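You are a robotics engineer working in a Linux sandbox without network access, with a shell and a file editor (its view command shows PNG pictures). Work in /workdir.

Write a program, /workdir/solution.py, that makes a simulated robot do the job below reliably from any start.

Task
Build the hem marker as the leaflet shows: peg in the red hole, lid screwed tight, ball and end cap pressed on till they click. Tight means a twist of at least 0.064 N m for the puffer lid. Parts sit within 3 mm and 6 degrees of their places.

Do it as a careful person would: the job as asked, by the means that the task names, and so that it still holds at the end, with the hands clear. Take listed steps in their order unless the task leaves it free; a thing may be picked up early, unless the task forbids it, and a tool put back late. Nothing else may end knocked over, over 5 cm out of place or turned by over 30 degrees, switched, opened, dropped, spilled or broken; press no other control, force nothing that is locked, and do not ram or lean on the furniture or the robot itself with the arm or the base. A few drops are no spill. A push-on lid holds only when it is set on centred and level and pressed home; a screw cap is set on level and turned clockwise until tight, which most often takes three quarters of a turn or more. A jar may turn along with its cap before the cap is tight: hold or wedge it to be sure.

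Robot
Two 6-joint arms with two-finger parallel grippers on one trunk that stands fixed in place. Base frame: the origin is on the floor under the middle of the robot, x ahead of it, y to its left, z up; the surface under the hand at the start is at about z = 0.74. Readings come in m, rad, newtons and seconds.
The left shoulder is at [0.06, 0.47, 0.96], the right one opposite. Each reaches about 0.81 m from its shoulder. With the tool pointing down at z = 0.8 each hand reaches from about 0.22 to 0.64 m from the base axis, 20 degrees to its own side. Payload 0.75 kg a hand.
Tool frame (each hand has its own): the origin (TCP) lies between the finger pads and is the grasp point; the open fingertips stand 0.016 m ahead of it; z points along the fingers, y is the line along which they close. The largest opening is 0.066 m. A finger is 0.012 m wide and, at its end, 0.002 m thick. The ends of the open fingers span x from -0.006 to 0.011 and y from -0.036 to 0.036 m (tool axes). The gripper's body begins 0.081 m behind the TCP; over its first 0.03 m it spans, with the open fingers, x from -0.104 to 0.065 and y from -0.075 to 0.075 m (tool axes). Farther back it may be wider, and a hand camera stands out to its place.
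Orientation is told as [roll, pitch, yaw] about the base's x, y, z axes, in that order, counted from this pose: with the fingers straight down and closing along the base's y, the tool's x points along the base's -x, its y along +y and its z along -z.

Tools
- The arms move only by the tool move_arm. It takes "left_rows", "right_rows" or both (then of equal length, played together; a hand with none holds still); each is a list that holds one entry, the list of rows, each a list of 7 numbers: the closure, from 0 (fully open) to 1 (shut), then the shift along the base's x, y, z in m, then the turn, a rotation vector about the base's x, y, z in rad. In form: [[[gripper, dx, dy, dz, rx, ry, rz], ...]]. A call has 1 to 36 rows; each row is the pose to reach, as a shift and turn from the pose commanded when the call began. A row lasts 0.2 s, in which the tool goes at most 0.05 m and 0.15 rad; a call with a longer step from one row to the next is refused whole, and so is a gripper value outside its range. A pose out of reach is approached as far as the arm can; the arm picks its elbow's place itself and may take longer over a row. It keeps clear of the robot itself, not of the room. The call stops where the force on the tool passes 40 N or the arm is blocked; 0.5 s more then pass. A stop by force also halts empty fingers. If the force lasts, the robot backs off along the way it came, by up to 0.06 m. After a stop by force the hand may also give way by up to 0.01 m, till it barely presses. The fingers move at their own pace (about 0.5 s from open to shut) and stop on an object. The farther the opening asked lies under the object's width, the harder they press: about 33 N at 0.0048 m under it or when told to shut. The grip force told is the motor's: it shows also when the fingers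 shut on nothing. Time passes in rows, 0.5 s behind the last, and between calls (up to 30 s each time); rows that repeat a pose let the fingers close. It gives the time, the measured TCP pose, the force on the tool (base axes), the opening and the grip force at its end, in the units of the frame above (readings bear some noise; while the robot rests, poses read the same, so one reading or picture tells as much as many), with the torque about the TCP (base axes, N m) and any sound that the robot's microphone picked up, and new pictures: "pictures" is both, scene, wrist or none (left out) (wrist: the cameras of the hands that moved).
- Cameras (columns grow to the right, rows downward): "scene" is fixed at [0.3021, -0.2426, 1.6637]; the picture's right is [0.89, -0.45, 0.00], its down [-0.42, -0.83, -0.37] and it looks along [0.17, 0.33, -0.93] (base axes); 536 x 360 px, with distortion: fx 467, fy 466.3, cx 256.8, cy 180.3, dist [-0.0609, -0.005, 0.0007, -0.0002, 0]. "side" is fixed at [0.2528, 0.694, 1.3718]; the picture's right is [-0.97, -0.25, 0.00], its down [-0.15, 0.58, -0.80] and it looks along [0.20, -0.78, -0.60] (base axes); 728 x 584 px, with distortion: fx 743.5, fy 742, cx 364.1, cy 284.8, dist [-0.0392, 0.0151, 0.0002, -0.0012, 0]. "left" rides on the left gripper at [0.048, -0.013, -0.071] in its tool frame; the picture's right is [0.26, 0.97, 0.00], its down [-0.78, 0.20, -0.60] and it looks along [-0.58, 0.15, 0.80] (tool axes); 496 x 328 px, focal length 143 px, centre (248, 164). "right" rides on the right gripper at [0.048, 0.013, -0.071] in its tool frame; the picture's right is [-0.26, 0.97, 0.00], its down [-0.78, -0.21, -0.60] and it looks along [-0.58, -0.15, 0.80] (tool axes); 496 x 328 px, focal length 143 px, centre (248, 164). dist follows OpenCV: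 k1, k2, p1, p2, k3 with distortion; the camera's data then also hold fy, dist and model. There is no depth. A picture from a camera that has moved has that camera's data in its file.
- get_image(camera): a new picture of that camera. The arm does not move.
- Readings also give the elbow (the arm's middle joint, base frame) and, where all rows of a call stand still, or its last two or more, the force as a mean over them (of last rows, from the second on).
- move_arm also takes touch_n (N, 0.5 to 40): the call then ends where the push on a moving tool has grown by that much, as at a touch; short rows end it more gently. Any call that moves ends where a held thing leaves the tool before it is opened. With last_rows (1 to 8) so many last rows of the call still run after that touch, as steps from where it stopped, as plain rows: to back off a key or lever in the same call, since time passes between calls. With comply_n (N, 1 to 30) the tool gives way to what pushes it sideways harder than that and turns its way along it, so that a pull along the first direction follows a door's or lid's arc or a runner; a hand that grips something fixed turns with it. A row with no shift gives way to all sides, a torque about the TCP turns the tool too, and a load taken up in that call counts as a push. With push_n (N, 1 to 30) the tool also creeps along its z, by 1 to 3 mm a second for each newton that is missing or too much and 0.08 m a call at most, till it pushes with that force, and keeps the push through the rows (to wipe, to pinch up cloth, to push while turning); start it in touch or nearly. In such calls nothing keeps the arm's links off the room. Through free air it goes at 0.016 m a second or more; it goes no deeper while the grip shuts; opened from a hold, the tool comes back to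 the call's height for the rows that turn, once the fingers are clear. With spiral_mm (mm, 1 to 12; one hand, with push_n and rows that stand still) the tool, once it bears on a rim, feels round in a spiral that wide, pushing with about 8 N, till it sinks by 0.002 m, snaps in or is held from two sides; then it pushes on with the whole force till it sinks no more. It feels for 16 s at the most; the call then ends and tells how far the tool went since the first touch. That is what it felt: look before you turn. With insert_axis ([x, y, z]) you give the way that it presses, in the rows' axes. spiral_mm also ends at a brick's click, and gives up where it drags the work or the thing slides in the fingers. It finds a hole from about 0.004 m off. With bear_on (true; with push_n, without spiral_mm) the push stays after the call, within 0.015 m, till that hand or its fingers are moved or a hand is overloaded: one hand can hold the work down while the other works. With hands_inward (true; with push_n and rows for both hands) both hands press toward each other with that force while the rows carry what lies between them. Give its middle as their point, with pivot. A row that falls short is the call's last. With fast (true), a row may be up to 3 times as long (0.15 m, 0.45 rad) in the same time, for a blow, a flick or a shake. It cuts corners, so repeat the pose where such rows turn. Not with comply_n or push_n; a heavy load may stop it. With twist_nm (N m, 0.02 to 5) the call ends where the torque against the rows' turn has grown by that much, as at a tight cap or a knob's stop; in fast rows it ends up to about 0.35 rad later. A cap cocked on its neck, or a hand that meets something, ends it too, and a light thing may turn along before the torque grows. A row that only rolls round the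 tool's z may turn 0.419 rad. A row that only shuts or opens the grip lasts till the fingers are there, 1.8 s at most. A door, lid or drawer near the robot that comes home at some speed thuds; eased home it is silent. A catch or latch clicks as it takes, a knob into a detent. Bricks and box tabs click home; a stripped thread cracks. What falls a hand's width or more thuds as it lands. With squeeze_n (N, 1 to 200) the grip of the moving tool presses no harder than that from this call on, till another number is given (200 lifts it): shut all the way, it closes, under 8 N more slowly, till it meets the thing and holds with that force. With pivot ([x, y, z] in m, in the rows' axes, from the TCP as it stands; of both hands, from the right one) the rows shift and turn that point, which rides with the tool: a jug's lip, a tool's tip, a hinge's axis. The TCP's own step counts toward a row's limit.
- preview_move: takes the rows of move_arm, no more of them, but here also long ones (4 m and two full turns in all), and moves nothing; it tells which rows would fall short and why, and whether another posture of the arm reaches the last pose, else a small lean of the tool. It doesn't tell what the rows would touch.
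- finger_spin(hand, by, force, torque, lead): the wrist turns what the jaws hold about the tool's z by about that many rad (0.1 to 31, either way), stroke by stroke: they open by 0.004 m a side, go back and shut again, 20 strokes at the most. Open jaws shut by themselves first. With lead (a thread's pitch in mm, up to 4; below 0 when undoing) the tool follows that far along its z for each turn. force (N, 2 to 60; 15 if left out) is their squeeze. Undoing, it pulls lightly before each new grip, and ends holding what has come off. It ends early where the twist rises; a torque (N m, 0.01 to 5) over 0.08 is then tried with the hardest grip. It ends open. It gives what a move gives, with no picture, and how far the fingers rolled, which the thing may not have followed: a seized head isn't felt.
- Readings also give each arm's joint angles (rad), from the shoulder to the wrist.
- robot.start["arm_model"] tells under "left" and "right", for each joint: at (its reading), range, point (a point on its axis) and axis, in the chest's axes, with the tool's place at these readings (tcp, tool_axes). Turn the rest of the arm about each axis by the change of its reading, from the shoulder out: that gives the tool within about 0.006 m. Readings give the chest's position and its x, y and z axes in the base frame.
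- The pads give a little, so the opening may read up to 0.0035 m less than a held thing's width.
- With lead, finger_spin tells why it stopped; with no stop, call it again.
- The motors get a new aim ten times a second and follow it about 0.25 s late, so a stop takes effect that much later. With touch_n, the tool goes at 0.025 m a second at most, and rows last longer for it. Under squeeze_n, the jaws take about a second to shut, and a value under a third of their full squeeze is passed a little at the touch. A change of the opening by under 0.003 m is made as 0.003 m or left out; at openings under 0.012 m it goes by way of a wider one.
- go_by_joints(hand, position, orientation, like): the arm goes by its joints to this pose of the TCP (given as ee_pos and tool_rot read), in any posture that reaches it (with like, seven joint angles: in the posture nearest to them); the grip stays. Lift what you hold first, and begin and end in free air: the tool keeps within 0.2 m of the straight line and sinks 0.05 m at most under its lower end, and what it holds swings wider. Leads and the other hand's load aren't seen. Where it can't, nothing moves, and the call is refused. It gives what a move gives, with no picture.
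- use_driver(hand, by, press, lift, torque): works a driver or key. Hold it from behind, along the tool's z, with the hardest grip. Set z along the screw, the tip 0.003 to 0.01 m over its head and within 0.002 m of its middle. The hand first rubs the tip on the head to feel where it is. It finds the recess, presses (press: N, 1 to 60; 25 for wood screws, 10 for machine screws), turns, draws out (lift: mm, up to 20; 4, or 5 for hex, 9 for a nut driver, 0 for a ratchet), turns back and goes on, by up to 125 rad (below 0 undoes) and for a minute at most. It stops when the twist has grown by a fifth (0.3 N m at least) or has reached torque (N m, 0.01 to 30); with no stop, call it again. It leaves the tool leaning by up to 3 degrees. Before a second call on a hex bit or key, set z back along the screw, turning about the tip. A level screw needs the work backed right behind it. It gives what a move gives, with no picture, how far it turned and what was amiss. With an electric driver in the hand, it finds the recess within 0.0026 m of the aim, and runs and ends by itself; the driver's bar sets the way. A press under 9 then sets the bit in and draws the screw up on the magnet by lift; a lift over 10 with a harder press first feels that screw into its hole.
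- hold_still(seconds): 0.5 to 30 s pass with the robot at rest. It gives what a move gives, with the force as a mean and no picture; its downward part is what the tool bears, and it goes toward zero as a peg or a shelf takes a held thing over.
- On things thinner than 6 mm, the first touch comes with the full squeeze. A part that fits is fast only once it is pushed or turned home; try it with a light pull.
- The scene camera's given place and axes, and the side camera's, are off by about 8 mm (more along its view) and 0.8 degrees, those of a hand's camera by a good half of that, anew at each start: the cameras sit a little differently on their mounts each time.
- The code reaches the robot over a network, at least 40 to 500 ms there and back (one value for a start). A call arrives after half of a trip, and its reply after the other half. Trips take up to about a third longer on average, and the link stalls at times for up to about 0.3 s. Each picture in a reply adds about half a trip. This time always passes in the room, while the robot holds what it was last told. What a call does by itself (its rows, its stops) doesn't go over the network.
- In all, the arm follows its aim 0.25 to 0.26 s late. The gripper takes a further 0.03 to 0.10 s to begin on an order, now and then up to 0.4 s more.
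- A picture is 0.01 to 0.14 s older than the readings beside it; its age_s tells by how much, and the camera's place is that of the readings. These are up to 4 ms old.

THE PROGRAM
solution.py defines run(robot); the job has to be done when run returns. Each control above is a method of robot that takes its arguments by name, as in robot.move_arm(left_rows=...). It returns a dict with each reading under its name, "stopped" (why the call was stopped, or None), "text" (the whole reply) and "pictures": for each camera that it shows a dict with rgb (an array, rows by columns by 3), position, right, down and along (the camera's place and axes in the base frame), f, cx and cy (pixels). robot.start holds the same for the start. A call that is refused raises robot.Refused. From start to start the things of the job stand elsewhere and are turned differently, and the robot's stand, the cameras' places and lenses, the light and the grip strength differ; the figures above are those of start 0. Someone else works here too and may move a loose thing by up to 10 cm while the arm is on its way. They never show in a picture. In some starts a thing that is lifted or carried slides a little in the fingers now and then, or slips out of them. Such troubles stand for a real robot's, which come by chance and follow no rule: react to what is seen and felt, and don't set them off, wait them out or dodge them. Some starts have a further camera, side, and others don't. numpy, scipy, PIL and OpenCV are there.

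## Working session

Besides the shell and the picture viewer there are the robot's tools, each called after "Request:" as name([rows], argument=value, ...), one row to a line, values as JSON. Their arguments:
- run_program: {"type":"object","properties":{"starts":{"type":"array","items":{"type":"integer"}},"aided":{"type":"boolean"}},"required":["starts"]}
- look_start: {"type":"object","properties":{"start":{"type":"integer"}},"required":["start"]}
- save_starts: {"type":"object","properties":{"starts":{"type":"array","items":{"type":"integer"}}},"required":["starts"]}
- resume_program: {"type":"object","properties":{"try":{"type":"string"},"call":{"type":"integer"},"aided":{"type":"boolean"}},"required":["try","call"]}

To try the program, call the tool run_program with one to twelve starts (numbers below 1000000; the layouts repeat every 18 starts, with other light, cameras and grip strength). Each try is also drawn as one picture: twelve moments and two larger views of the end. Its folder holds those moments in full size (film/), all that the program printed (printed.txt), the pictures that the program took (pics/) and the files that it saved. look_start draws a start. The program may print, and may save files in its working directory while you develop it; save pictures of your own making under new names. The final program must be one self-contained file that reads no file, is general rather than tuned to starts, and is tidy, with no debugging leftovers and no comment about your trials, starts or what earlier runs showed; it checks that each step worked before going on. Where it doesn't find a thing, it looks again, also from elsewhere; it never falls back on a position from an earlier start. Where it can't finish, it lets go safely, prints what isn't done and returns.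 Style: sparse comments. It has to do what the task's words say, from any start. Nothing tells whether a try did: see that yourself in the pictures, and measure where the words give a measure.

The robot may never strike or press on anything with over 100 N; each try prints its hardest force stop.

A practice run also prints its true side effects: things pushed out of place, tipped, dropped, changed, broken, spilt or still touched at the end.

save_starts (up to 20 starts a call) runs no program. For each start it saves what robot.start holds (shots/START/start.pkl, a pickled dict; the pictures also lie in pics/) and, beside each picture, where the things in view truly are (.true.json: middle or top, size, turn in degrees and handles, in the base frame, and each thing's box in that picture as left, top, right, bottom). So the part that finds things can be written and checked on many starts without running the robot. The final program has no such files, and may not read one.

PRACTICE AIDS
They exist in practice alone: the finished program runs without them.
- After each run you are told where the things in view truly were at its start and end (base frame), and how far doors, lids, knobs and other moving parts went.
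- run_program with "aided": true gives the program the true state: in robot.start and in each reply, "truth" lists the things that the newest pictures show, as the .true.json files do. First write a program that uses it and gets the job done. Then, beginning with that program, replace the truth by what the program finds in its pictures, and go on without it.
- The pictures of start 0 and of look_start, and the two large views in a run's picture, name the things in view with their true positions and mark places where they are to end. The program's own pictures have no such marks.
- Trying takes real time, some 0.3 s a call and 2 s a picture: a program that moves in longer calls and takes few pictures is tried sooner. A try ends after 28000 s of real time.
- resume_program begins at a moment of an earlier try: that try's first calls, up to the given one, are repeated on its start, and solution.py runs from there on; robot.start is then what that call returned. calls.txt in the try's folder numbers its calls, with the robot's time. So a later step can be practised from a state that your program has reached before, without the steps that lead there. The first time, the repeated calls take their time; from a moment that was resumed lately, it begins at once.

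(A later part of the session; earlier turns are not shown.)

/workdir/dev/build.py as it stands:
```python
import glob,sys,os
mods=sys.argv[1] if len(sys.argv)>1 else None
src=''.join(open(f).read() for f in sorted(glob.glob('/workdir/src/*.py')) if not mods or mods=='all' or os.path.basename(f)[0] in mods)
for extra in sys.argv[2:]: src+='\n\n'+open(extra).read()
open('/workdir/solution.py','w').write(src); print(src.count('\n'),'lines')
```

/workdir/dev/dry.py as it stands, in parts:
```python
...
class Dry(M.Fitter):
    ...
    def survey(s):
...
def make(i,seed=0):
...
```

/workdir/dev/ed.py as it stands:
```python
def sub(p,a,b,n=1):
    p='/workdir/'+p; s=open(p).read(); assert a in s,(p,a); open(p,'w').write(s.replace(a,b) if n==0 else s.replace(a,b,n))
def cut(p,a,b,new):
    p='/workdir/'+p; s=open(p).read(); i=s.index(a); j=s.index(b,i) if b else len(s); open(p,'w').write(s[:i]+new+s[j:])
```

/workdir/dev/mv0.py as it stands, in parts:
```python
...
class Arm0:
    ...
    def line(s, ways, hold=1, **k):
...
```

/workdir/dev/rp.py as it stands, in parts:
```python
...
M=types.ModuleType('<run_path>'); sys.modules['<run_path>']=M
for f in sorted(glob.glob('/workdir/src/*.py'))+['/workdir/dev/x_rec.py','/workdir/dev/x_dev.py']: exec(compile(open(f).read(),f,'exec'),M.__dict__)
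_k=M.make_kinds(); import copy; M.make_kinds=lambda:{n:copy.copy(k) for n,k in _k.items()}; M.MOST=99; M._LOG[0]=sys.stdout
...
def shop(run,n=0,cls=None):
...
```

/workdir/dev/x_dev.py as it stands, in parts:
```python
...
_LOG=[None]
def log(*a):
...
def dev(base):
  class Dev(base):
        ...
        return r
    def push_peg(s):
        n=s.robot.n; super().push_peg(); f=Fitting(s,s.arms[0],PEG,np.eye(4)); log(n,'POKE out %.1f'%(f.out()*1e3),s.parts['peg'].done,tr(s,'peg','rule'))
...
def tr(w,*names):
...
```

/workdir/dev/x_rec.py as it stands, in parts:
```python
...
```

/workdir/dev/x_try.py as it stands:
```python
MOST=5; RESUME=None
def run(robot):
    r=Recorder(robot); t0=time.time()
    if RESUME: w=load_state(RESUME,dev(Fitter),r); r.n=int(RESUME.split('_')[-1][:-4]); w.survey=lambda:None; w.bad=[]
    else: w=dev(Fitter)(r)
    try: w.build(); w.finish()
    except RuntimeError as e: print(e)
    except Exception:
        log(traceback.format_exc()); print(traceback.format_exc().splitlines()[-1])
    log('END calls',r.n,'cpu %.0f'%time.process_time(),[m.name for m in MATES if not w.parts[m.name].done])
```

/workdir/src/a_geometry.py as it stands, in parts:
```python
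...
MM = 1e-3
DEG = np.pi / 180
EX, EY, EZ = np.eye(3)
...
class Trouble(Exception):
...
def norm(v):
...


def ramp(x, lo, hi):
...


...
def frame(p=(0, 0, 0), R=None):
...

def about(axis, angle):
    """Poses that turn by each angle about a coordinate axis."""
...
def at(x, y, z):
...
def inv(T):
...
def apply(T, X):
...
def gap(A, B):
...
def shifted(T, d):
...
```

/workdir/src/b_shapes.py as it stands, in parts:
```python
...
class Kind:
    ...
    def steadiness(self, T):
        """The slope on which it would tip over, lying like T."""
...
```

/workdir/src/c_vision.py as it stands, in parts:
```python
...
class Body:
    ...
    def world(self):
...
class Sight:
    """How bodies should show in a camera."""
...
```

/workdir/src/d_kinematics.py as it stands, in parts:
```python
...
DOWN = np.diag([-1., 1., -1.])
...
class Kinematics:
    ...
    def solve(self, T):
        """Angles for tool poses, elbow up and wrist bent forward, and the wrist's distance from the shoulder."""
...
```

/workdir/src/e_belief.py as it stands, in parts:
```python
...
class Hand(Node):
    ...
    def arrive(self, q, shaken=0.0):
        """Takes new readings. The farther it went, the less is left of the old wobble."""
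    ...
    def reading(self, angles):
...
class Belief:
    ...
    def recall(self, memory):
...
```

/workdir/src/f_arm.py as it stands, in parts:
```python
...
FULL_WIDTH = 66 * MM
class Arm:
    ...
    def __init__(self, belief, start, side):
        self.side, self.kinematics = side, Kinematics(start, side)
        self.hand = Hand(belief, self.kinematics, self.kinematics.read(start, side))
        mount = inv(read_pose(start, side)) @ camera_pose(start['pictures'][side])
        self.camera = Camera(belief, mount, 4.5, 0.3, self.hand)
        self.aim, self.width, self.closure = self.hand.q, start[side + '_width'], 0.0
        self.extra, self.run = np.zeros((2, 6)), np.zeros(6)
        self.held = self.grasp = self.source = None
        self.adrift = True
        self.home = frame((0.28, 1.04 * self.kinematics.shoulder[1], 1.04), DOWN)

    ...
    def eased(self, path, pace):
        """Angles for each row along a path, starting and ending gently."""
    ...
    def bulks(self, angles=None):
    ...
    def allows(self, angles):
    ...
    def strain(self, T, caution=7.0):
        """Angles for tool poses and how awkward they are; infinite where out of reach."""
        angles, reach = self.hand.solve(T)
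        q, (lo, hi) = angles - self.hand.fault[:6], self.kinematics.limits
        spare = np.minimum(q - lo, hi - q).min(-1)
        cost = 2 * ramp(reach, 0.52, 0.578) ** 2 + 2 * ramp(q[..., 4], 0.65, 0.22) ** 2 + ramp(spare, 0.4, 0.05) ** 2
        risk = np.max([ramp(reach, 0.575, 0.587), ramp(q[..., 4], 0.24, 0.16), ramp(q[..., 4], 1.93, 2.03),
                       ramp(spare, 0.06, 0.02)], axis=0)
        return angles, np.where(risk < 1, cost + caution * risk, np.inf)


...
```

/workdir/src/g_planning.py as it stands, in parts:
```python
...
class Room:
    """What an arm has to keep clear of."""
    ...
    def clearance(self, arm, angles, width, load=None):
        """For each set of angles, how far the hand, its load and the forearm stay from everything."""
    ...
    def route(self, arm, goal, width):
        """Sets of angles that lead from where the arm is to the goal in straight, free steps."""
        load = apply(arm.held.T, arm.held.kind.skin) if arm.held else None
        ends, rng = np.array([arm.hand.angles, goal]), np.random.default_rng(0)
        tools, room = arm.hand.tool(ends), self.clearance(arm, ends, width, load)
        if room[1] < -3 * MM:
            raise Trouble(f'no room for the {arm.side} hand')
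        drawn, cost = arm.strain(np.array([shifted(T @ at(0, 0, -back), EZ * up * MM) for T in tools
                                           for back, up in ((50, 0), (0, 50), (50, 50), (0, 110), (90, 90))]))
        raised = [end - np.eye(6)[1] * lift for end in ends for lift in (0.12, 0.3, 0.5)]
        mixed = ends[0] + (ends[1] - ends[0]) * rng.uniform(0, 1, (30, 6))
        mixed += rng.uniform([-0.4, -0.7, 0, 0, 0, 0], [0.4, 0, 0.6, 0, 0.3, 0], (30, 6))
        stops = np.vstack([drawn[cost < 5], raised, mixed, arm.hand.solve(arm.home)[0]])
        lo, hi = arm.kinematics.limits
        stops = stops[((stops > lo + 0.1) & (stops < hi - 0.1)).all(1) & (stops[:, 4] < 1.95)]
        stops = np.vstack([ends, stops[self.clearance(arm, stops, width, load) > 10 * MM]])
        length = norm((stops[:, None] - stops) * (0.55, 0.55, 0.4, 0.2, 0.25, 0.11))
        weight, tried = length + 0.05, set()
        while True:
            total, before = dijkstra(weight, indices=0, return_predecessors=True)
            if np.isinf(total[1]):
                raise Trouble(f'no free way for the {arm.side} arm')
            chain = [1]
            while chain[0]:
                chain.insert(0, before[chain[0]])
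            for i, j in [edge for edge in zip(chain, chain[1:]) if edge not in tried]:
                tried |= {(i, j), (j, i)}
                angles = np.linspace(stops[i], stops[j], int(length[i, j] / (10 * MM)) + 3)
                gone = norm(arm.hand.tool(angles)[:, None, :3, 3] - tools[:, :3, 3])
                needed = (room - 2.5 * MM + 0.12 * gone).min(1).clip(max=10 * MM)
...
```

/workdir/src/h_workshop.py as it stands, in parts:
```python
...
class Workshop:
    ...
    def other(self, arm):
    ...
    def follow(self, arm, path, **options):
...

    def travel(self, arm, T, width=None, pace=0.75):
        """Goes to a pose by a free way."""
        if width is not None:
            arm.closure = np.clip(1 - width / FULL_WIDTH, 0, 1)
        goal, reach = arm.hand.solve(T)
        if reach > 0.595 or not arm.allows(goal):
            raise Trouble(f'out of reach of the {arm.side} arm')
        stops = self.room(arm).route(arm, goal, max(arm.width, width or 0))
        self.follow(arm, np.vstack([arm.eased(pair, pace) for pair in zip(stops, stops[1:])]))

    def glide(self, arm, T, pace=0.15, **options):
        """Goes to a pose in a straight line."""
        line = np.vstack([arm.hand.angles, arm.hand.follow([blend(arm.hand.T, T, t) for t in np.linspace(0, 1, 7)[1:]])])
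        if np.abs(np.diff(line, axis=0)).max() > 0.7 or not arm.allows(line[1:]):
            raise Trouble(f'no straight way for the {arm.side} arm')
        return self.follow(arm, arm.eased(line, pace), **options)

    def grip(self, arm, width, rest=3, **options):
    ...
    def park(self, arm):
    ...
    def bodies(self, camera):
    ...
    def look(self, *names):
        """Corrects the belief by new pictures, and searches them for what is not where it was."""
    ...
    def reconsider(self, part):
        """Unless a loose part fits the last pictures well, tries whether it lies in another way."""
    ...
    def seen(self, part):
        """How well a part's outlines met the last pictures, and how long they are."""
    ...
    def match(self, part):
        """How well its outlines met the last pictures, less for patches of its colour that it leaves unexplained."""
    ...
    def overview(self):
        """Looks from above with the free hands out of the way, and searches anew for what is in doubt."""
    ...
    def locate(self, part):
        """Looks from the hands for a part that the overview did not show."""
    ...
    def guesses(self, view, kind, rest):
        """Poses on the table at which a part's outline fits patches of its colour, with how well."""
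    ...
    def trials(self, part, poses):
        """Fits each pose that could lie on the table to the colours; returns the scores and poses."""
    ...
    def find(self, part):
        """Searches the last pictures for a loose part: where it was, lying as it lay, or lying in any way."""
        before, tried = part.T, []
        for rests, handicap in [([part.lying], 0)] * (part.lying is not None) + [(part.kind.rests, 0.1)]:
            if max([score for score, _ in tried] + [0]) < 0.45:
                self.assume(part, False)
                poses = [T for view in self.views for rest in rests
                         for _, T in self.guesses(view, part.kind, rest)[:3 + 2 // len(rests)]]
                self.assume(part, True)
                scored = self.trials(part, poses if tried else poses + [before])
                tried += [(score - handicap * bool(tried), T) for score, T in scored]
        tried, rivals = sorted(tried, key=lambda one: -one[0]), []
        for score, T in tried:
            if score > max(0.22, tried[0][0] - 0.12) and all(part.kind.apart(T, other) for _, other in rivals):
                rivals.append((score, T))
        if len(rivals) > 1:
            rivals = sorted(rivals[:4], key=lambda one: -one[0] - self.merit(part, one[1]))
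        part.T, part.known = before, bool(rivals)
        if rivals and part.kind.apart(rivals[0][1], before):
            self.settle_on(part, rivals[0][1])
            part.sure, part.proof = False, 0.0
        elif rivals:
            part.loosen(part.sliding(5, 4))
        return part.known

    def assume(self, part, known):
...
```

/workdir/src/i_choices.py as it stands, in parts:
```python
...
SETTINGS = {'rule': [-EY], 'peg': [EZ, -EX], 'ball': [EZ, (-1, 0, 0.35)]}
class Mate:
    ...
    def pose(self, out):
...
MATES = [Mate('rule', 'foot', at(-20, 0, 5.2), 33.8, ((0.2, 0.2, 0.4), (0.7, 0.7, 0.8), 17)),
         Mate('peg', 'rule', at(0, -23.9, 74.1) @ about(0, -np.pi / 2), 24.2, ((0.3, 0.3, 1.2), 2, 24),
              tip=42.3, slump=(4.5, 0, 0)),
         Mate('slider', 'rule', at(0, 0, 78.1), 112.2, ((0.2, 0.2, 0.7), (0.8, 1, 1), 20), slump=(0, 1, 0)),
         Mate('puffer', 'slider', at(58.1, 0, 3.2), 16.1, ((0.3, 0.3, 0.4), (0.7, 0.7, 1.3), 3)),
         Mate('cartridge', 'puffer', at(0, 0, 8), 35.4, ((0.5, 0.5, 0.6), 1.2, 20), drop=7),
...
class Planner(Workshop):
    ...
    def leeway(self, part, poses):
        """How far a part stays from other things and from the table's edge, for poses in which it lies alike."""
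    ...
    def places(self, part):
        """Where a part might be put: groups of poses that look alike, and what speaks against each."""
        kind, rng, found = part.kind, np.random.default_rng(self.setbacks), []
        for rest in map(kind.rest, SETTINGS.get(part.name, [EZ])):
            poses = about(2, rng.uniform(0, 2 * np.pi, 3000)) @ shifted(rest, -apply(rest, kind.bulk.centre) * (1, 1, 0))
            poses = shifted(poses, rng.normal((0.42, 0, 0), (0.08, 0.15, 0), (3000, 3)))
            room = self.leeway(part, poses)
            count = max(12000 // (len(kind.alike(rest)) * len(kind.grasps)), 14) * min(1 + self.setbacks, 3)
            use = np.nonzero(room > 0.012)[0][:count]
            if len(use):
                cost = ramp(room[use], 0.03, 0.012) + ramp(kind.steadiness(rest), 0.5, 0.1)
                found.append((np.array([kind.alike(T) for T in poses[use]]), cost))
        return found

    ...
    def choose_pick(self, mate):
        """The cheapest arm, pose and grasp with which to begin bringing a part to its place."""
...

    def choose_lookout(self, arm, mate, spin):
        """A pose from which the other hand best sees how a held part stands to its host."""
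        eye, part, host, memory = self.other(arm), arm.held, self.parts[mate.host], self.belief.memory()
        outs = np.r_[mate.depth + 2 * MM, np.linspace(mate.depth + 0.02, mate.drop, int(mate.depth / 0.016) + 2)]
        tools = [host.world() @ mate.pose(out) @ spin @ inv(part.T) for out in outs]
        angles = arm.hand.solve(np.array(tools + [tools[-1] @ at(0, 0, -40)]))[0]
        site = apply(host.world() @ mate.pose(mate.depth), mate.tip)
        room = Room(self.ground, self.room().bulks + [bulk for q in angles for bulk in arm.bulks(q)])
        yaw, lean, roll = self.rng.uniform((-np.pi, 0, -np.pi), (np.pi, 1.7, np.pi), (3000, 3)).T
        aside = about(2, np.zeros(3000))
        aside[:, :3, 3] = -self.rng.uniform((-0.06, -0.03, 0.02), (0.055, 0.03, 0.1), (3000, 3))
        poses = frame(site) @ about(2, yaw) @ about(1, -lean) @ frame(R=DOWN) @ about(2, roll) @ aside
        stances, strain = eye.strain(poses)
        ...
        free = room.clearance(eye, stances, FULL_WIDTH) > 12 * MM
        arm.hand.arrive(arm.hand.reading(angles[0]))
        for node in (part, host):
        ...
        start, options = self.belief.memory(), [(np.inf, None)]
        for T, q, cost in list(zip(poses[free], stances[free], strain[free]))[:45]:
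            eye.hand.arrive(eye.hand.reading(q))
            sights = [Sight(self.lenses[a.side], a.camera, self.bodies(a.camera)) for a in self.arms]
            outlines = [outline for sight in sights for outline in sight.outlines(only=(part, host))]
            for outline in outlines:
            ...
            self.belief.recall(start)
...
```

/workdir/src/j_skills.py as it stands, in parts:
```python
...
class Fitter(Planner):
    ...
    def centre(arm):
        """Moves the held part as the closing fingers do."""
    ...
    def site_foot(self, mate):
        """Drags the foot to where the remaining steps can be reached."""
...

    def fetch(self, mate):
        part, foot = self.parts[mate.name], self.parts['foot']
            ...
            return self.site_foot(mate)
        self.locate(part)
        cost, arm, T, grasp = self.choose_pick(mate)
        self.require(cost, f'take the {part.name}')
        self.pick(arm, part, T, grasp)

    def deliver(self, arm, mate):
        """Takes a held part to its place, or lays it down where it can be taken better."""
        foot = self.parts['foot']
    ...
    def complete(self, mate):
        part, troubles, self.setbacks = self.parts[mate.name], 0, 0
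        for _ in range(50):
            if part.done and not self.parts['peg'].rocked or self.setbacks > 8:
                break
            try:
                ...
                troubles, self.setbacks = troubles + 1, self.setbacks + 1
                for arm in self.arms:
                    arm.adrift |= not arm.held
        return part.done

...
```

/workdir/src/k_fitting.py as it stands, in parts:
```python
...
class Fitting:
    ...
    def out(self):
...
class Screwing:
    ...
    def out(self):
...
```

```bash
cd /workdir/dev && sed -n 90,110p dry.py; cat > rests.py <<'EOF'
"""for each part and rest: is there a plan from a few spots?"""
import sys; sys.path.insert(0,'/workdir/dev')
from dry import *
res={}
for a in sys.argv[1:]:
    w=make(int(a)); w.survey(); rng=np.random.default_rng(1)
    for mate in MATES:
        if w.site is None: w.site_foot(mate)
        part=w.parts[mate.name]; T0=part.T
        for k,rest in enumerate(part.kind.rests):
            for _ in range(2):
                for _ in range(200):
                    P=shifted(about(2,rng.uniform(0,7))@shifted(rest,-apply(rest,part.kind.bulk.centre)*(1,1,0)),part.centre()*(1,1,0)*0+apply(T0,part.kind.bulk.centre)*(1,1,0)+rng.normal(size=3)*(0.03,0.03,0))
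                    if w.leeway(part,P[None])[0]>0.008: break
                part.T=P; c=w.choose_pick(mate)[0]
                res.setdefault((mate.name,k,str(rest[2,:3].round(1)),'%.2f'%part.kind.steadiness(rest)),[]).append('%.0f'%c)
        part.T=T0; w.complete(mate)
for k,v in res.items(): print(*k,*v)
EOF
(python3 rests.py 3 5 > /tmp/r1.txt 2>&1 &  python3 rests.py 7 8 > /tmp/r2.txt 2>&1; wait); paste /tmp/r1.txt <(sed -E 's/.*\] [0-9.]+ //' /tmp/r2.txt)
```

```text
    i,seed=(list(map(int,a.split(':')))+[0])[:2]; t=time.process_time(); w=make(i,seed)
    for p in w.parts.values():
        for g in p.kind.grasps: g.cost=g.__dict__.setdefault('c0',g.cost)
    if seed: w.victim=w.robot.rng.choice(['foot','peg','slider','puffer','cartridge','lid','ball','cap'])
    with contextlib.redirect_stdout(sys.stdout if '-v' in sys.argv else io.StringIO()):
        try: w.build(); w.finish()
        except Exception: w.out.append(traceback.format_exc()[-600:])
    print(a,'OK' if all(w.parts[m.name].done for m in MATES) else 'FAIL',' '.join(w.out),'| calls',w.robot.n,'pics',w.robot.pics,'%.0fs'%(time.process_time()-t),flush=True)
rule 0 [ 0. -1.  0.] 3.84 1 2 4 4	1 1 1 1
rule 1 [ 0. -1.  0.] 3.84 4 3 5 5	5 4 3 4
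rule 2 [1. 0. 0.] 1.84 inf inf inf 4	8 6 inf 3
peg 0 [0. 0. 1.] 0.74 8 8 10 10	8 8 8 8
peg 1 [-1.  0.  0.] 0.16 11 11 3 3	2 2 2 inf
slider 0 [0. 0. 1.] 1.20 4 1 3 4	0 0 2 2
slider 1 [1. 0. 0.] 0.26 4 4 6 2	8 0 1 2
slider 2 [0.2 1.  0. ] 0.64 inf 8 inf inf	5 5 6 inf
slider 3 [ 0.2 -1.   0. ] 0.64 5 2 7 7	2 2 2 2
slider 4 [-1.  0.  0.] 0.17 2 2 1 1	3 3 inf 3
slider 5 [-0.3  0.  -0.9] 0.65 inf inf inf inf	inf inf inf inf
puffer 0 [0. 0. 1.] 0.79 4 6 1 1	8 8 4 4
puffer 1 [-0.8  0.   0.6] 0.36 4 4 2 3	10 10 5 8
puffer 2 [1. 0. 0.] 1.04 12 inf 1 1	8 8 1 1
puffer 3 [0. 1. 0.] 1.06 inf 8 inf 6	5 5 17 inf
puffer 4 [ 0. -1.  0.] 1.06 12 8 3 3	inf 15 inf inf
puffer 5 [-0. -0. -1.] 0.42 inf inf inf inf	inf inf inf inf
cartridge 0 [0. 0. 1.] 0.28 2 2 1 1	1 1 2 2
cartridge 1 [-1.  0.  0.] 0.48 5 3 3 4	6 4 4 3
cartridge 2 [-0. -0. -1.] 0.25 inf inf inf inf	inf inf inf inf
lid 0 [0. 0. 1.] 1.59 1 1 1 1	1 1 1 1
lid 1 [-1.  0.  0.] 0.18 1 1 1 1	8 1 6 3
lid 2 [-0.6  0.  -0.8] 0.13 inf inf 1 inf	inf 2 inf 3
lid 3 [-0. -0. -1.] 0.17 inf inf inf inf	inf inf inf inf
ball 0 [-1.  0.  0.] -0.01 2 1 0 1	ball 0 [-1.  0.  0.] -0.01 1 1 1 2
ball 1 [-0.9  0.   0.3] 0.05 0 1 1 1	0 0 2 2
ball 2 [-0.  0.  1.] 0.33 0 0 0 0	0 0 1 1
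ball 3 [-0.9  0.  -0.5] -0.06 1 1 3 1	ball 3 [-0.9  0.  -0.5] -0.06 1 1 7 1
cap 0 [0. 0. 1.] 1.48 2 2 3 2	3 3 2 2
cap 1 [-1.  0.  0.] 0.19 1 1 2 2	2 inf 1 1
cap 2 [-0. -0. -1.] 0.41 inf inf inf inf	inf inf inf inf
```

```bash
cd /workdir && cat > /tmp/e3.py <<'EOF'
import sys; sys.path.insert(0,'/workdir/dev')
from ed import *
F='src/f_arm.py'
sub(F,"        self.adrift = True\n        self.home","        self.adrift, self.shunned = True, []\n        self.home")
sub(F,"        risk = np.max([ramp(reach","        cost = cost + sum(3 * ramp(norm(angles - blocked), 0.8, 0.3) for blocked in self.shunned)\n        risk = np.max([ramp(reach")
G='src/g_planning.py'
sub(G,'in straight, free steps."""','in straight, free steps, if there are any."""')
sub(G,"            raise Trouble(f'no room for the {arm.side} hand')","            return None")
sub(G,"                raise Trouble(f'no free way for the {arm.side} arm')","                return None")
H='src/h_workshop.py'
cut(H,"    def travel(","    def glide",'''    def travel(self, arm, T, width=None, pace=0.75):
        """Goes to a pose by a free way; if there is none, later choices shun that pose."""
        if width is not None:
            if width < arm.width - 15 * MM:
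                self.grip(arm, width)
            arm.closure = np.clip(1 - width / FULL_WIDTH, 0, 1)
        goal, reach = arm.hand.solve(T)
        stops = self.room(arm).route(arm, goal, max(arm.width, width or 0)) if reach < 0.595 and arm.allows(goal) else None
        if stops is None:
            arm.shunned.append(goal)
            raise Trouble(f'no free way for the {arm.side} arm')
        self.follow(arm, np.vstack([arm.eased(pair, pace) for pair in zip(stops, stops[1:])]))

''')
sub(H,"            raise Trouble(f'no straight way","            arm.shunned.append(line[-1])\n            raise Trouble(f'no straight way")
I='src/i_choices.py'
sub(I,"        for rest in map(kind.rest, SETTINGS.get(part.name, [EZ])):","        for rest in kind.rests if self.setbacks > 3 else map(kind.rest, SETTINGS.get(part.name, [EZ])):")
cut(I,"    def choose_lookout","        arm.hand.arrive(arm.hand.reading(angles[0]))",'''    def vantages(self, eye, site, room, nearest):
        """Some free poses from which a hand looks at a site, each with its angles and strain."""
        yaw, lean, roll = self.rng.uniform((-np.pi, 0, -np.pi), (np.pi, 1.7, np.pi), (3000, 3)).T
        aside = about(2, np.zeros(3000))
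        aside[:, :3, 3] = -self.rng.uniform((-0.06, -0.03, nearest), (0.055, 0.03, 0.1), (3000, 3))
        poses = frame(site) @ about(2, yaw) @ about(1, -lean) @ frame(R=DOWN) @ about(2, roll) @ aside
        stances, strain = eye.strain(poses)
        poses, stances, strain = (v[strain < 1.2] for v in (poses, stances, strain))
        free = room.clearance(eye, stances, FULL_WIDTH) > 0.6 * nearest
        return list(zip(poses[free], stances[free], strain[free]))[:45]

    def sight(self, arm):
        return Sight(self.lenses[arm.side], arm.camera, self.bodies(arm.camera))

    def choose_closeup(self, part):
        """The arm and pose that show most of a loose part."""
        memory, options = self.belief.memory(), [(np.inf, None, None)]
        for arm in self.arms:
            for T, q, cost in self.vantages(arm, part.centre(), self.room(), 0.05):
                arm.hand.arrive(arm.hand.reading(q))
                length = sum(outline.weight.sum() for outline in self.sight(arm).outlines(only=(part,)))
                options.append((0.3 * cost - np.log(1 + length), arm, T))
                self.belief.recall(memory)
        return min(options, key=lambda option: option[0])[1:]

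    def choose_lookout(self, arm, mate, spin):
        """A pose from which the other hand best sees how a held part stands to its host."""
        eye, part, host, memory = self.other(arm), arm.held, self.parts[mate.host], self.belief.memory()
        outs = np.r_[mate.depth + 2 * MM, np.linspace(mate.depth + 0.02, mate.drop, int(mate.depth / 0.016) + 2)]
        tools = [host.world() @ mate.pose(out) @ spin @ inv(part.T) for out in outs]
        angles = arm.hand.solve(np.array(tools + [tools[-1] @ at(0, 0, -40)]))[0]
        site = apply(host.world() @ mate.pose(mate.depth), mate.tip)
        room = Room(self.ground, self.room().bulks + [bulk for q in angles for bulk in arm.bulks(q)])
        vantages = self.vantages(eye, site, room, 0.02)
''')
sub(I,"        for T, q, cost in list(zip(poses[free], stances[free], strain[free]))[:45]:\n            eye","        for T, q, cost in vantages:\n            eye")
sub(I,"""            sights = [Sight(self.lenses[a.side], a.camera, self.bodies(a.camera)) for a in self.arms]
            outlines = [outline for sight in sights for outline in sight.outlines(only=(part, host))]""","""            outlines = [outline for a in self.arms for outline in self.sight(a).outlines(only=(part, host))]""")
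J='src/j_skills.py'
sub(J,"""        self.locate(part)
        cost, arm, T, grasp = self.choose_pick(mate)
""","""        self.locate(part)
        if self.setbacks:
            self.scrutinise(part)
        cost, arm, T, grasp = self.choose_pick(mate)
        if np.isinf(cost) and part.lying is None:
            part.lying, part.sure = part.kind.rests[0], False
""")
sub(J,"    def fetch(self, mate):",'''    def scrutinise(self, part):
        """Looks at a loose part from close by, to tell how it lies."""
        arm, T = self.choose_closeup(part)
        if arm:
            self.park(self.other(arm))
            self.travel(arm, T, FULL_WIDTH)
            self.look(arm.side)
            if part.known:
                self.reconsider(part)
            self.locate(part)

    def fetch(self, mate):''')
sub(J,"""        part, troubles, self.setbacks = self.parts[mate.name], 0, 0
""","""        part, troubles, self.setbacks = self.parts[mate.name], 0, 0
        for arm in self.arms:
            arm.shunned = []
""")
sub(J,"""                for arm in self.arms:
                    arm.adrift |= not arm.held
""","""                if self.setbacks % 4 == 0:
                    self.site = None
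                for arm in self.arms:
                    arm.adrift |= not arm.held
""")
sub(J,"self.setbacks > 8:","self.setbacks > 10:")
EOF
python3 /tmp/e3.py; cd dev; cat r_match.py | head -40; cat truth.py | head -40
```

```text
"""r_match.py RUN... : replays every step from its saved state and shows matches and improvements"""
import sys; sys.path.insert(0,'/workdir/dev')
from rp import *
import collections,io
for run in sys.argv[1:]:
    states=[l.split()[1:] for l in open(f'/workdir/runs/{run}/dev.txt') if l.startswith('STATE')]; Q=collections.defaultdict(list); buf=io.StringIO(); M._LOG[0]=buf
    M.save_state=lambda *a:None; M.cv2=cv2; tape=Tape(run,0)
    class D(M.dev(M.Fitter)):
        def improve(s,part,search):
            Q[part.name].append((s.seen(part)[0],s.match(part))); return super().improve(part,search)
        def look(s,*n):
            if s.robot.n>=s.end: raise End
            M.Fitter.look(s,*n)
            if s.robot.n>s.end: raise End
    for (n,name),(end,_) in zip(states,states[1:]+[(9999,0)]):
        if name=='lid' and len(Q['lid'])>8: continue
        w=shop(run,int(n),D); w.end=int(end)
        try: M.Fitter.advance(w,next(m for m in MATES if m.name==name))
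        except (End,Trouble): pass
    print(run)
    for n,v in Q.items():
        v=np.array(v); print('  ',n,len(v),'quality med %.2f min %.2f'%(np.median(v[:,0]),v[:,0].min()),'spill med %.2f max %.2f'%(np.median(v[:,0]-v[:,1]),(v[:,0]-v[:,1]).max()))
    print(*[l for l in buf.getvalue().split('\n') if 'IMPROVED' in l],sep='\n')
import glob,json,numpy as np,cv2
NM={'foot':'marker foot','rule':'marker rule','peg':'height peg','slider':'marker slider','puffer':'chalk puffer','cartridge':'chalk cartridge','lid':'puffer lid','ball':'puffer ball','cap':'end cap','leaflet':'hem marker leaflet','rest':'rule rest'}
MID={'foot':(0,0,20),'rule':(0,0,99),'peg':(0,0,21.5),'slider':(31.5,0,21),'puffer':(10.5,0,22),'cartridge':(0,0,22),'lid':(0,0,14.5),'ball':(0,0,25),'cap':(0,0,8),'leaflet':(96.5,0,133),'rest':(0,0,7)}
def shots_truth(i):
    T={}
    for f in glob.glob(f'/workdir/shots/{i}/pics/*.true.json'):
        for x in json.load(open(f))['things']: T[x['name']]=x
    return T
def err(part,T):
    t=T.get(NM[part.name])
    if t is None: return np.zeros(4)
    W=part.world(); d=(W[:3,:3]@np.array(MID[part.name])*1e-3+W[:3,3]-t['centre'])*1e3
    yaw=np.degrees(np.arctan2(W[1,0],W[0,0]))
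    if part.name=='ball': yaw=np.degrees(np.arctan2(-W[1,2],-W[0,2]))-90
    return np.r_[d,0 if part.kind.round and part.name!='ball' else (yaw-t['yaw']+180)%360-180]
def overlay(G,view,outlines,box=None,s=2,g=0.6):
    x0,y0,x1,y1=box or (0,0,*view.size)
    M=np.array([[s,0,-s*x0+(s-1)/2],[0,s,-s*y0+(s-1)/2]],float)
    im=np.clip(cv2.warpAffine(view.rgb,M,(int(round((x1-x0)*s)),int(round((y1-y0)*s))),flags=cv2.INTER_CUBIC),0,255); im=(255*(im/255.)**g).astype(np.uint8).copy()
    for o in outlines:
        if o.view is view:
            o.place(o.body.world()); uv=np.round(o.uv@M[:,:2].T+M[:,2]).astype(int); hit=(np.abs(o.misses()[0])<0.9)&(o.trust>0.25*o.weight)|(not o.trust.any())
            for (u,v),h in zip(uv.tolist(),hit): cv2.rectangle(im,(u,v),(u+(s>2.5),v+(s>2.5)),(0,255,255) if h else (255,0,255),-1)
    return im
def truepose(G,n,t):
    turn,frame=G['turn'],G['frame']; R=turn([0,0,np.radians(t['yaw'])])
    if n in('leaflet','rest'): R=R@turn([0,0,np.pi/2])
    if n=='rule': R=R@turn([-np.pi/2,0,0])
    if n=='ball': R=R@turn([np.pi/2,0,0])@turn([np.radians(20),0,0])
    T=frame(np.array(t['centre'])-R@np.array(MID[n])*1e-3,R)
    if n=='ball': T=frame(np.array(t['centre'])*[1,1,0]+[0,0,0.7603]-R@np.array([0,0,.031])+R[:,2]*[.006,.006,0],R)
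    if n not in('rule','ball'): T[2,3]=0.74
    return T
```

```bash
cd /workdir/dev && cat > r_rest.py <<'EOF'
"""r_rest.py RUN... : forget how the part lies before each fetch; what do the overview and the first close look make of it?"""
import sys; sys.path.insert(0,'/workdir/dev')
from rp import *
import io
M._LOG[0]=io.StringIO(); M.save_state=lambda *a:None
for run in sys.argv[1:]:
    L=[l.split() for l in open(f'/workdir/runs/{run}/dev.txt')]; out=[]; n=None
    for k,l in enumerate(L):
        if l[0]=='STATE': n=int(l[1])
        if len(l)>3 and l[1]=='PICK':
            name,side=l[2],l[3]
            if any(x[1:2]==['TROUBLE'] for x in L[k:k+4]): continue
            w=shop(run,n,M.Fitter); p=w.parts[name]; T0=p.world()
            for a in w.arms: a.shunned=[]
            w.park=lambda a:None
            p.known=p.sure=False; p.lying=None; p.T=shifted(T0,EZ*0.1)
            def e():
                T=p.world(); return '%d'%(np.arccos(np.clip(T[2,:3]@T0[2,:3] if not p.kind.round else np.cos(np.arccos(np.clip(T[2,2],-1,1))-np.arccos(np.clip(T0[2,2],-1,1))),-1,1))/DEG)+('' if norm(p.centre()-apply(T0,p.kind.bulk.centre))<0.015 else 'FAR') if p.known else 'none'
            w.overview(); a=e()
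            w.look(side); b=e()
            if p.known: w.reconsider(p)
            c=e()
            if not (a.isdigit() and int(a)<25 and c.isdigit() and int(c)<25): out.append('%s@%d %s>%s>%s m%.2f'%(name,n,a,b,c,w.match(p)))
    print(run,*out,sep=' | ',flush=True)
EOF
R=($(ls ../runs | grep ^026)); (python3 r_rest.py ${R[@]:0:6} > /tmp/r1.txt 2>&1 & python3 r_rest.py ${R[@]:6} > /tmp/r2.txt 2>&1; wait); cat /tmp/r1.txt /tmp/r2.txt
```

```text
026_start54 | rule@107 2FAR>6>6 m0.60 | puffer@264 177>0>0 m0.88 | lid@381 178>1>1 m0.96
026_start55 | puffer@190 177>177>177 m0.60 | lid@280 178>0>0 m0.94
026_start56 | rule@59 0>87FAR>87FAR m0.24 | cartridge@242 178>179>179 m0.95 | lid@282 178>0>0 m0.94 | cap@512 179>2>2 m1.00
026_start58 | puffer@248 175>0>0 m0.92 | lid@329 179>1>1 m0.84 | cap@561 179>179>179 m0.74
026_start61 | rule@27 1>2>3FAR m0.55 | puffer@185 174>175>175 m0.51 | cartridge@228 178>178>178 m0.74 | cap@493 89>1>1 m0.93
026_start62 | rule@38 0FAR>0FAR>0FAR m0.78 | puffer@197 174>170FAR>170FAR m0.31
026_start64 | rule@40 2>0FAR>0FAR m0.56 | cap@509 179>179>179 m0.89
026_start66 | puffer@268 176>175>0 m0.81 | cartridge@329 179>179>179 m1.00 | lid@373 179>0>0 m0.96 | cap@794 179>178>178 m0.80
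026_start67 | rule@27 4FAR>3FAR>3FAR m0.65 | puffer@191 176>0>0 m0.91 | lid@280 179>0>0 m0.97
026_start69 | peg@71 90FAR>87FAR>87FAR m0.83 | peg@91 90FAR>89FAR>89FAR m0.77 | peg@112 0FAR>1FAR>1FAR m0.98 | puffer@199 178>178>0 m0.91 | puffer@216 178>174>0 m0.88 | lid@303 178>0>0 m0.92
026_start70 | rule@40 1>5FAR>5FAR m0.71 | cartridge@244 178>179>179 m0.97 | lid@291 179>0>0 m1.00 | cap@517 179>179>0 m0.95
026_start71 | rule@54 3>3FAR>1FAR m0.82 | puffer@257 179>178>178 m0.58 | puffer@276 174>0>0 m0.93 | lid@358 178>0>0 m0.94 | cap@584 179>179>179 m0.89
```

```bash
cd /workdir && cat > /tmp/e4.py <<'EOF'
import sys; sys.path.insert(0,'/workdir/dev')
from ed import *
H='src/h_workshop.py'
cut(H,"        before, tried = part.T, []","        tried, rivals = sorted",'''        before, tried = part.T, []
        for rests, handicap in ([part.kind.rests[0] if part.lying is None else part.lying], 0), (part.kind.rests, 0.1):
            if part.lying is None or max([score for score, _ in tried] + [0]) < 0.45:
                self.assume(part, False)
                poses = [T for view in self.views for rest in rests
                         for _, T in self.guesses(view, part.kind, rest)[:3 + 2 // len(rests)]]
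                self.assume(part, True)
                scored = self.trials(part, poses if handicap else poses + [before])
                tried += [(score - handicap * bool(tried) - 0.1 * (T[2, 2] < -0.7), T) for score, T in scored]
''')
EOF
python3 /tmp/e4.py; cd dev; R=($(ls ../runs | grep ^026)); (python3 r_rest.py ${R[@]:0:6} > /tmp/r1.txt 2>&1 & python3 r_rest.py ${R[@]:6} > /tmp/r2.txt 2>&1; wait); cat /tmp/r1.txt /tmp/r2.txt
```

```text
026_start54 | rule@107 2FAR>6>6 m0.60
026_start55
026_start56
026_start58 | puffer@248 175>0>0 m0.92
026_start61 | puffer@185 174>0>0 m0.77
026_start62
026_start64
026_start66
026_start67
026_start69 | peg@91 none>0>0 m0.88 | peg@112 0FAR>1FAR>1FAR m0.98
026_start70
026_start71 | puffer@257 179>178>178 m0.58
```

```bash
cd /workdir && python3 - <<'EOF'
import sys; sys.path.insert(0,'/workdir/dev')
from ed import *
sub('src/h_workshop.py',"- 0.1 * (T[2, 2] < -0.7)","- 0.25 * (T[2, 2] < -0.7)")
sub('dev/x_dev.py',"    def push_peg(s):","    def scrutinise(s,part):\n        T=part.world(); super().scrutinise(part); log(s.robot.n,'CLOSEUP',part.name,'m%.2f/%d'%(s.match(part),s.seen(part)[1]),gap(T,part.world())*np.r_[[1e3]*3,[1/DEG]*3],tr(s,part.name))\n    def push_peg(s):")
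EOF
cd dev; (python3 r_rest.py 026_start58 026_start61 026_start71; python3 dry.py 0:1 9:2 12:3 5:4 ) > /tmp/r1.txt 2>&1 & (cd /workdir/dev; python3 dry.py 0 9 1:5 2:6 4:7 6:8 > /tmp/r2.txt 2>&1); wait; cat /tmp/r1.txt /tmp/r2.txt
```

```text
026_start58
026_start61
026_start71
0:1 OK foot 580,6,52 foo:R48 >546,23,79 foo:L48 >556,74,93 foo:L48 >588,14,130 foo:L48 >582,31,152 foo:L48 >567,56,176 foo:L48 >563,59,175 rul:L6 put rul:L30 (3.6) MOVED(444,206,-77) !moved! peg:L48 put peg:L6 (1.0) sli:L60 (0.7) pokeL1 puf:R24 put puf:L48 put puf:L36 (0.4) car:R60 (1.8) lid:R48 (1.5) turnL3.5/74 bal:R46 (0.8) cap:L48 (0.8) | calls 387 pics 168 54s
9:2 OK foot 524,16,117 foo:L48 >548,-26,132 foo:L48 >519,41,-168 rul:L42 put rul:L6 (1.4) peg:L48 put peg:L6 (0.8) sli:L48 (0.8) pokeL0 puf:R48 (1.0) car:R48 (1.4) lid:L36 (0.3) turnL3.5/59 bal:R14 (0.7) MOVED(542,238,-82) !moved! cap:L48 (0.4) | calls 344 pics 148 35s
12:3 OK foot 541,113,11 foo:L48 >552,123,6 foo:L48 >541,125,-4 foo:L0 >519,109,-67 foo:L48 >537,99,-91 rul:L6 (0.6) peg:L48 put peg:L18 (0.6) sli:L48 (0.6) pokeL0 !no way to take the puffer! foo:L48 >523,165,-78 foo:L48 >513,248,-91 foo:L48 >453,272,-142 puf:L48 (0.4) MOVED(455,-148,-4) !moved! car:R24 put car:L12 (0.8) !the cartridge is not home! lid:L36 (0.2) turnL1.6/119 bal:R50 put bal:L12 (0.1) cap:L12 (0.1) | calls 400 pics 166 75s
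5:4 OK foot 498,-63,-87 rul:R18 (0.5) peg:L48 put peg:L6 (1.7) sli:R48 (0.5) pokeR0 puf:R24 (0.3) car:R24 (0.5) lid:R24 (0.2) turnR2.7/90 bal:R21 put bal:R34 (0.3) MOVED(525,151,-116) !moved! cap:L48 (0.9) | calls 335 pics 143 35s
0 OK foot 580,6,52 foo:R48 >544,21,78 foo:L48 >548,52,88 foo:L48 >594,17,145 foo:L48 >566,55,179 rul:L18 put rul:L18 (3.0) peg:L48 put peg:L6 (1.0) sli:L60 (0.9) pokeL1 puf:R24 put puf:L48 put puf:L48 (0.3) car:R60 (2.7) lid:R48 (1.5) turnL3.6/74 bal:R46 (0.6) cap:L48 (0.7) | calls 369 pics 160 39s
9 OK foot 524,16,117 foo:L48 >553,-29,130 foo:L48 >526,12,-178 foo:L48 >520,47,-171 rul:L30 put rul:L18 (0.5) peg:L48 put peg:L6 (1.0) sli:L48 (0.8) pokeL0 puf:R48 (1.6) car:R48 (1.9) lid:L24 (0.2) turnL3.1/74 bal:R14 (0.7) cap:L48 (0.5) | calls 331 pics 144 38s
1:5 OK foot 484,44,-59 MOVED(439,-17,-41) !moved! rul:R54 (2.1) peg:L48 put peg:L18 (0.9) sli:L0 put sli:L36 (0.7) pokeR0 puf:R0 put puf:R12 (2.4) car:R36 (1.0) lid:R24 (0.2) turnR4.5/59 bal:R14 (0.6) cap:R24 (0.8) | calls 382 pics 160 40s
2:6 OK foot 482,87,-107 foo:L0 >435,65,-176 rul:L6 (2.3) peg:L48 put peg:L18 (0.6) sli:L48 (0.4) pokeL0 puf:R48 (2.5) MOVED(380,-217,92) !moved! car:R36 (1.1) lid:R36 (0.3) turnL2.1/74 bal:R26 (0.6) cap:R48 (0.9) | calls 319 pics 136 33s
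4:7 OK foot 480,117,10 foo:L0 >451,99,-55 foo:L0 >453,154,-120 foo:L48 >459,75,-174 rul:L6 (1.3) MOVED(556,256,27) !moved! peg:L48 put peg:L6 (2.0) sli:L48 (0.4) pokeL0 puf:R48 (1.9) car:R36 (2.0) lid:R36 (0.5) turnL2.7/90 bal:R48 (0.6) cap:L24 (0.3) | calls 343 pics 146 49s
6:8 OK foot 509,20,-89 foo:L48 >489,-10,-101 foo:R48 >445,13,-90 rul:R30 (0.9) peg:L48 put peg:L6 (0.7) sli:L48 (0.4) pokeL0 puf:R36 (0.6) car:L48 (1.1) lid:R24 (0.2) turnR2.7/90 MOVED(495,-220,138) !moved! bal:R2 (0.9) cap:L24 (0.5) | calls 352 pics 142 37s
```

```bash
cd /workdir && python3 dev/build.py all dev/x_rec.py dev/x_dev.py dev/x_try.py && sed -i 's/^MOST=5/MOST=8/' dev/x_try.py && python3 dev/build.py all dev/x_rec.py dev/x_dev.py dev/x_try.py; df -h /workdir | tail -1
```

```text
2585 lines
2585 lines
/dev/vda        252G   15G   67G  18% /
```

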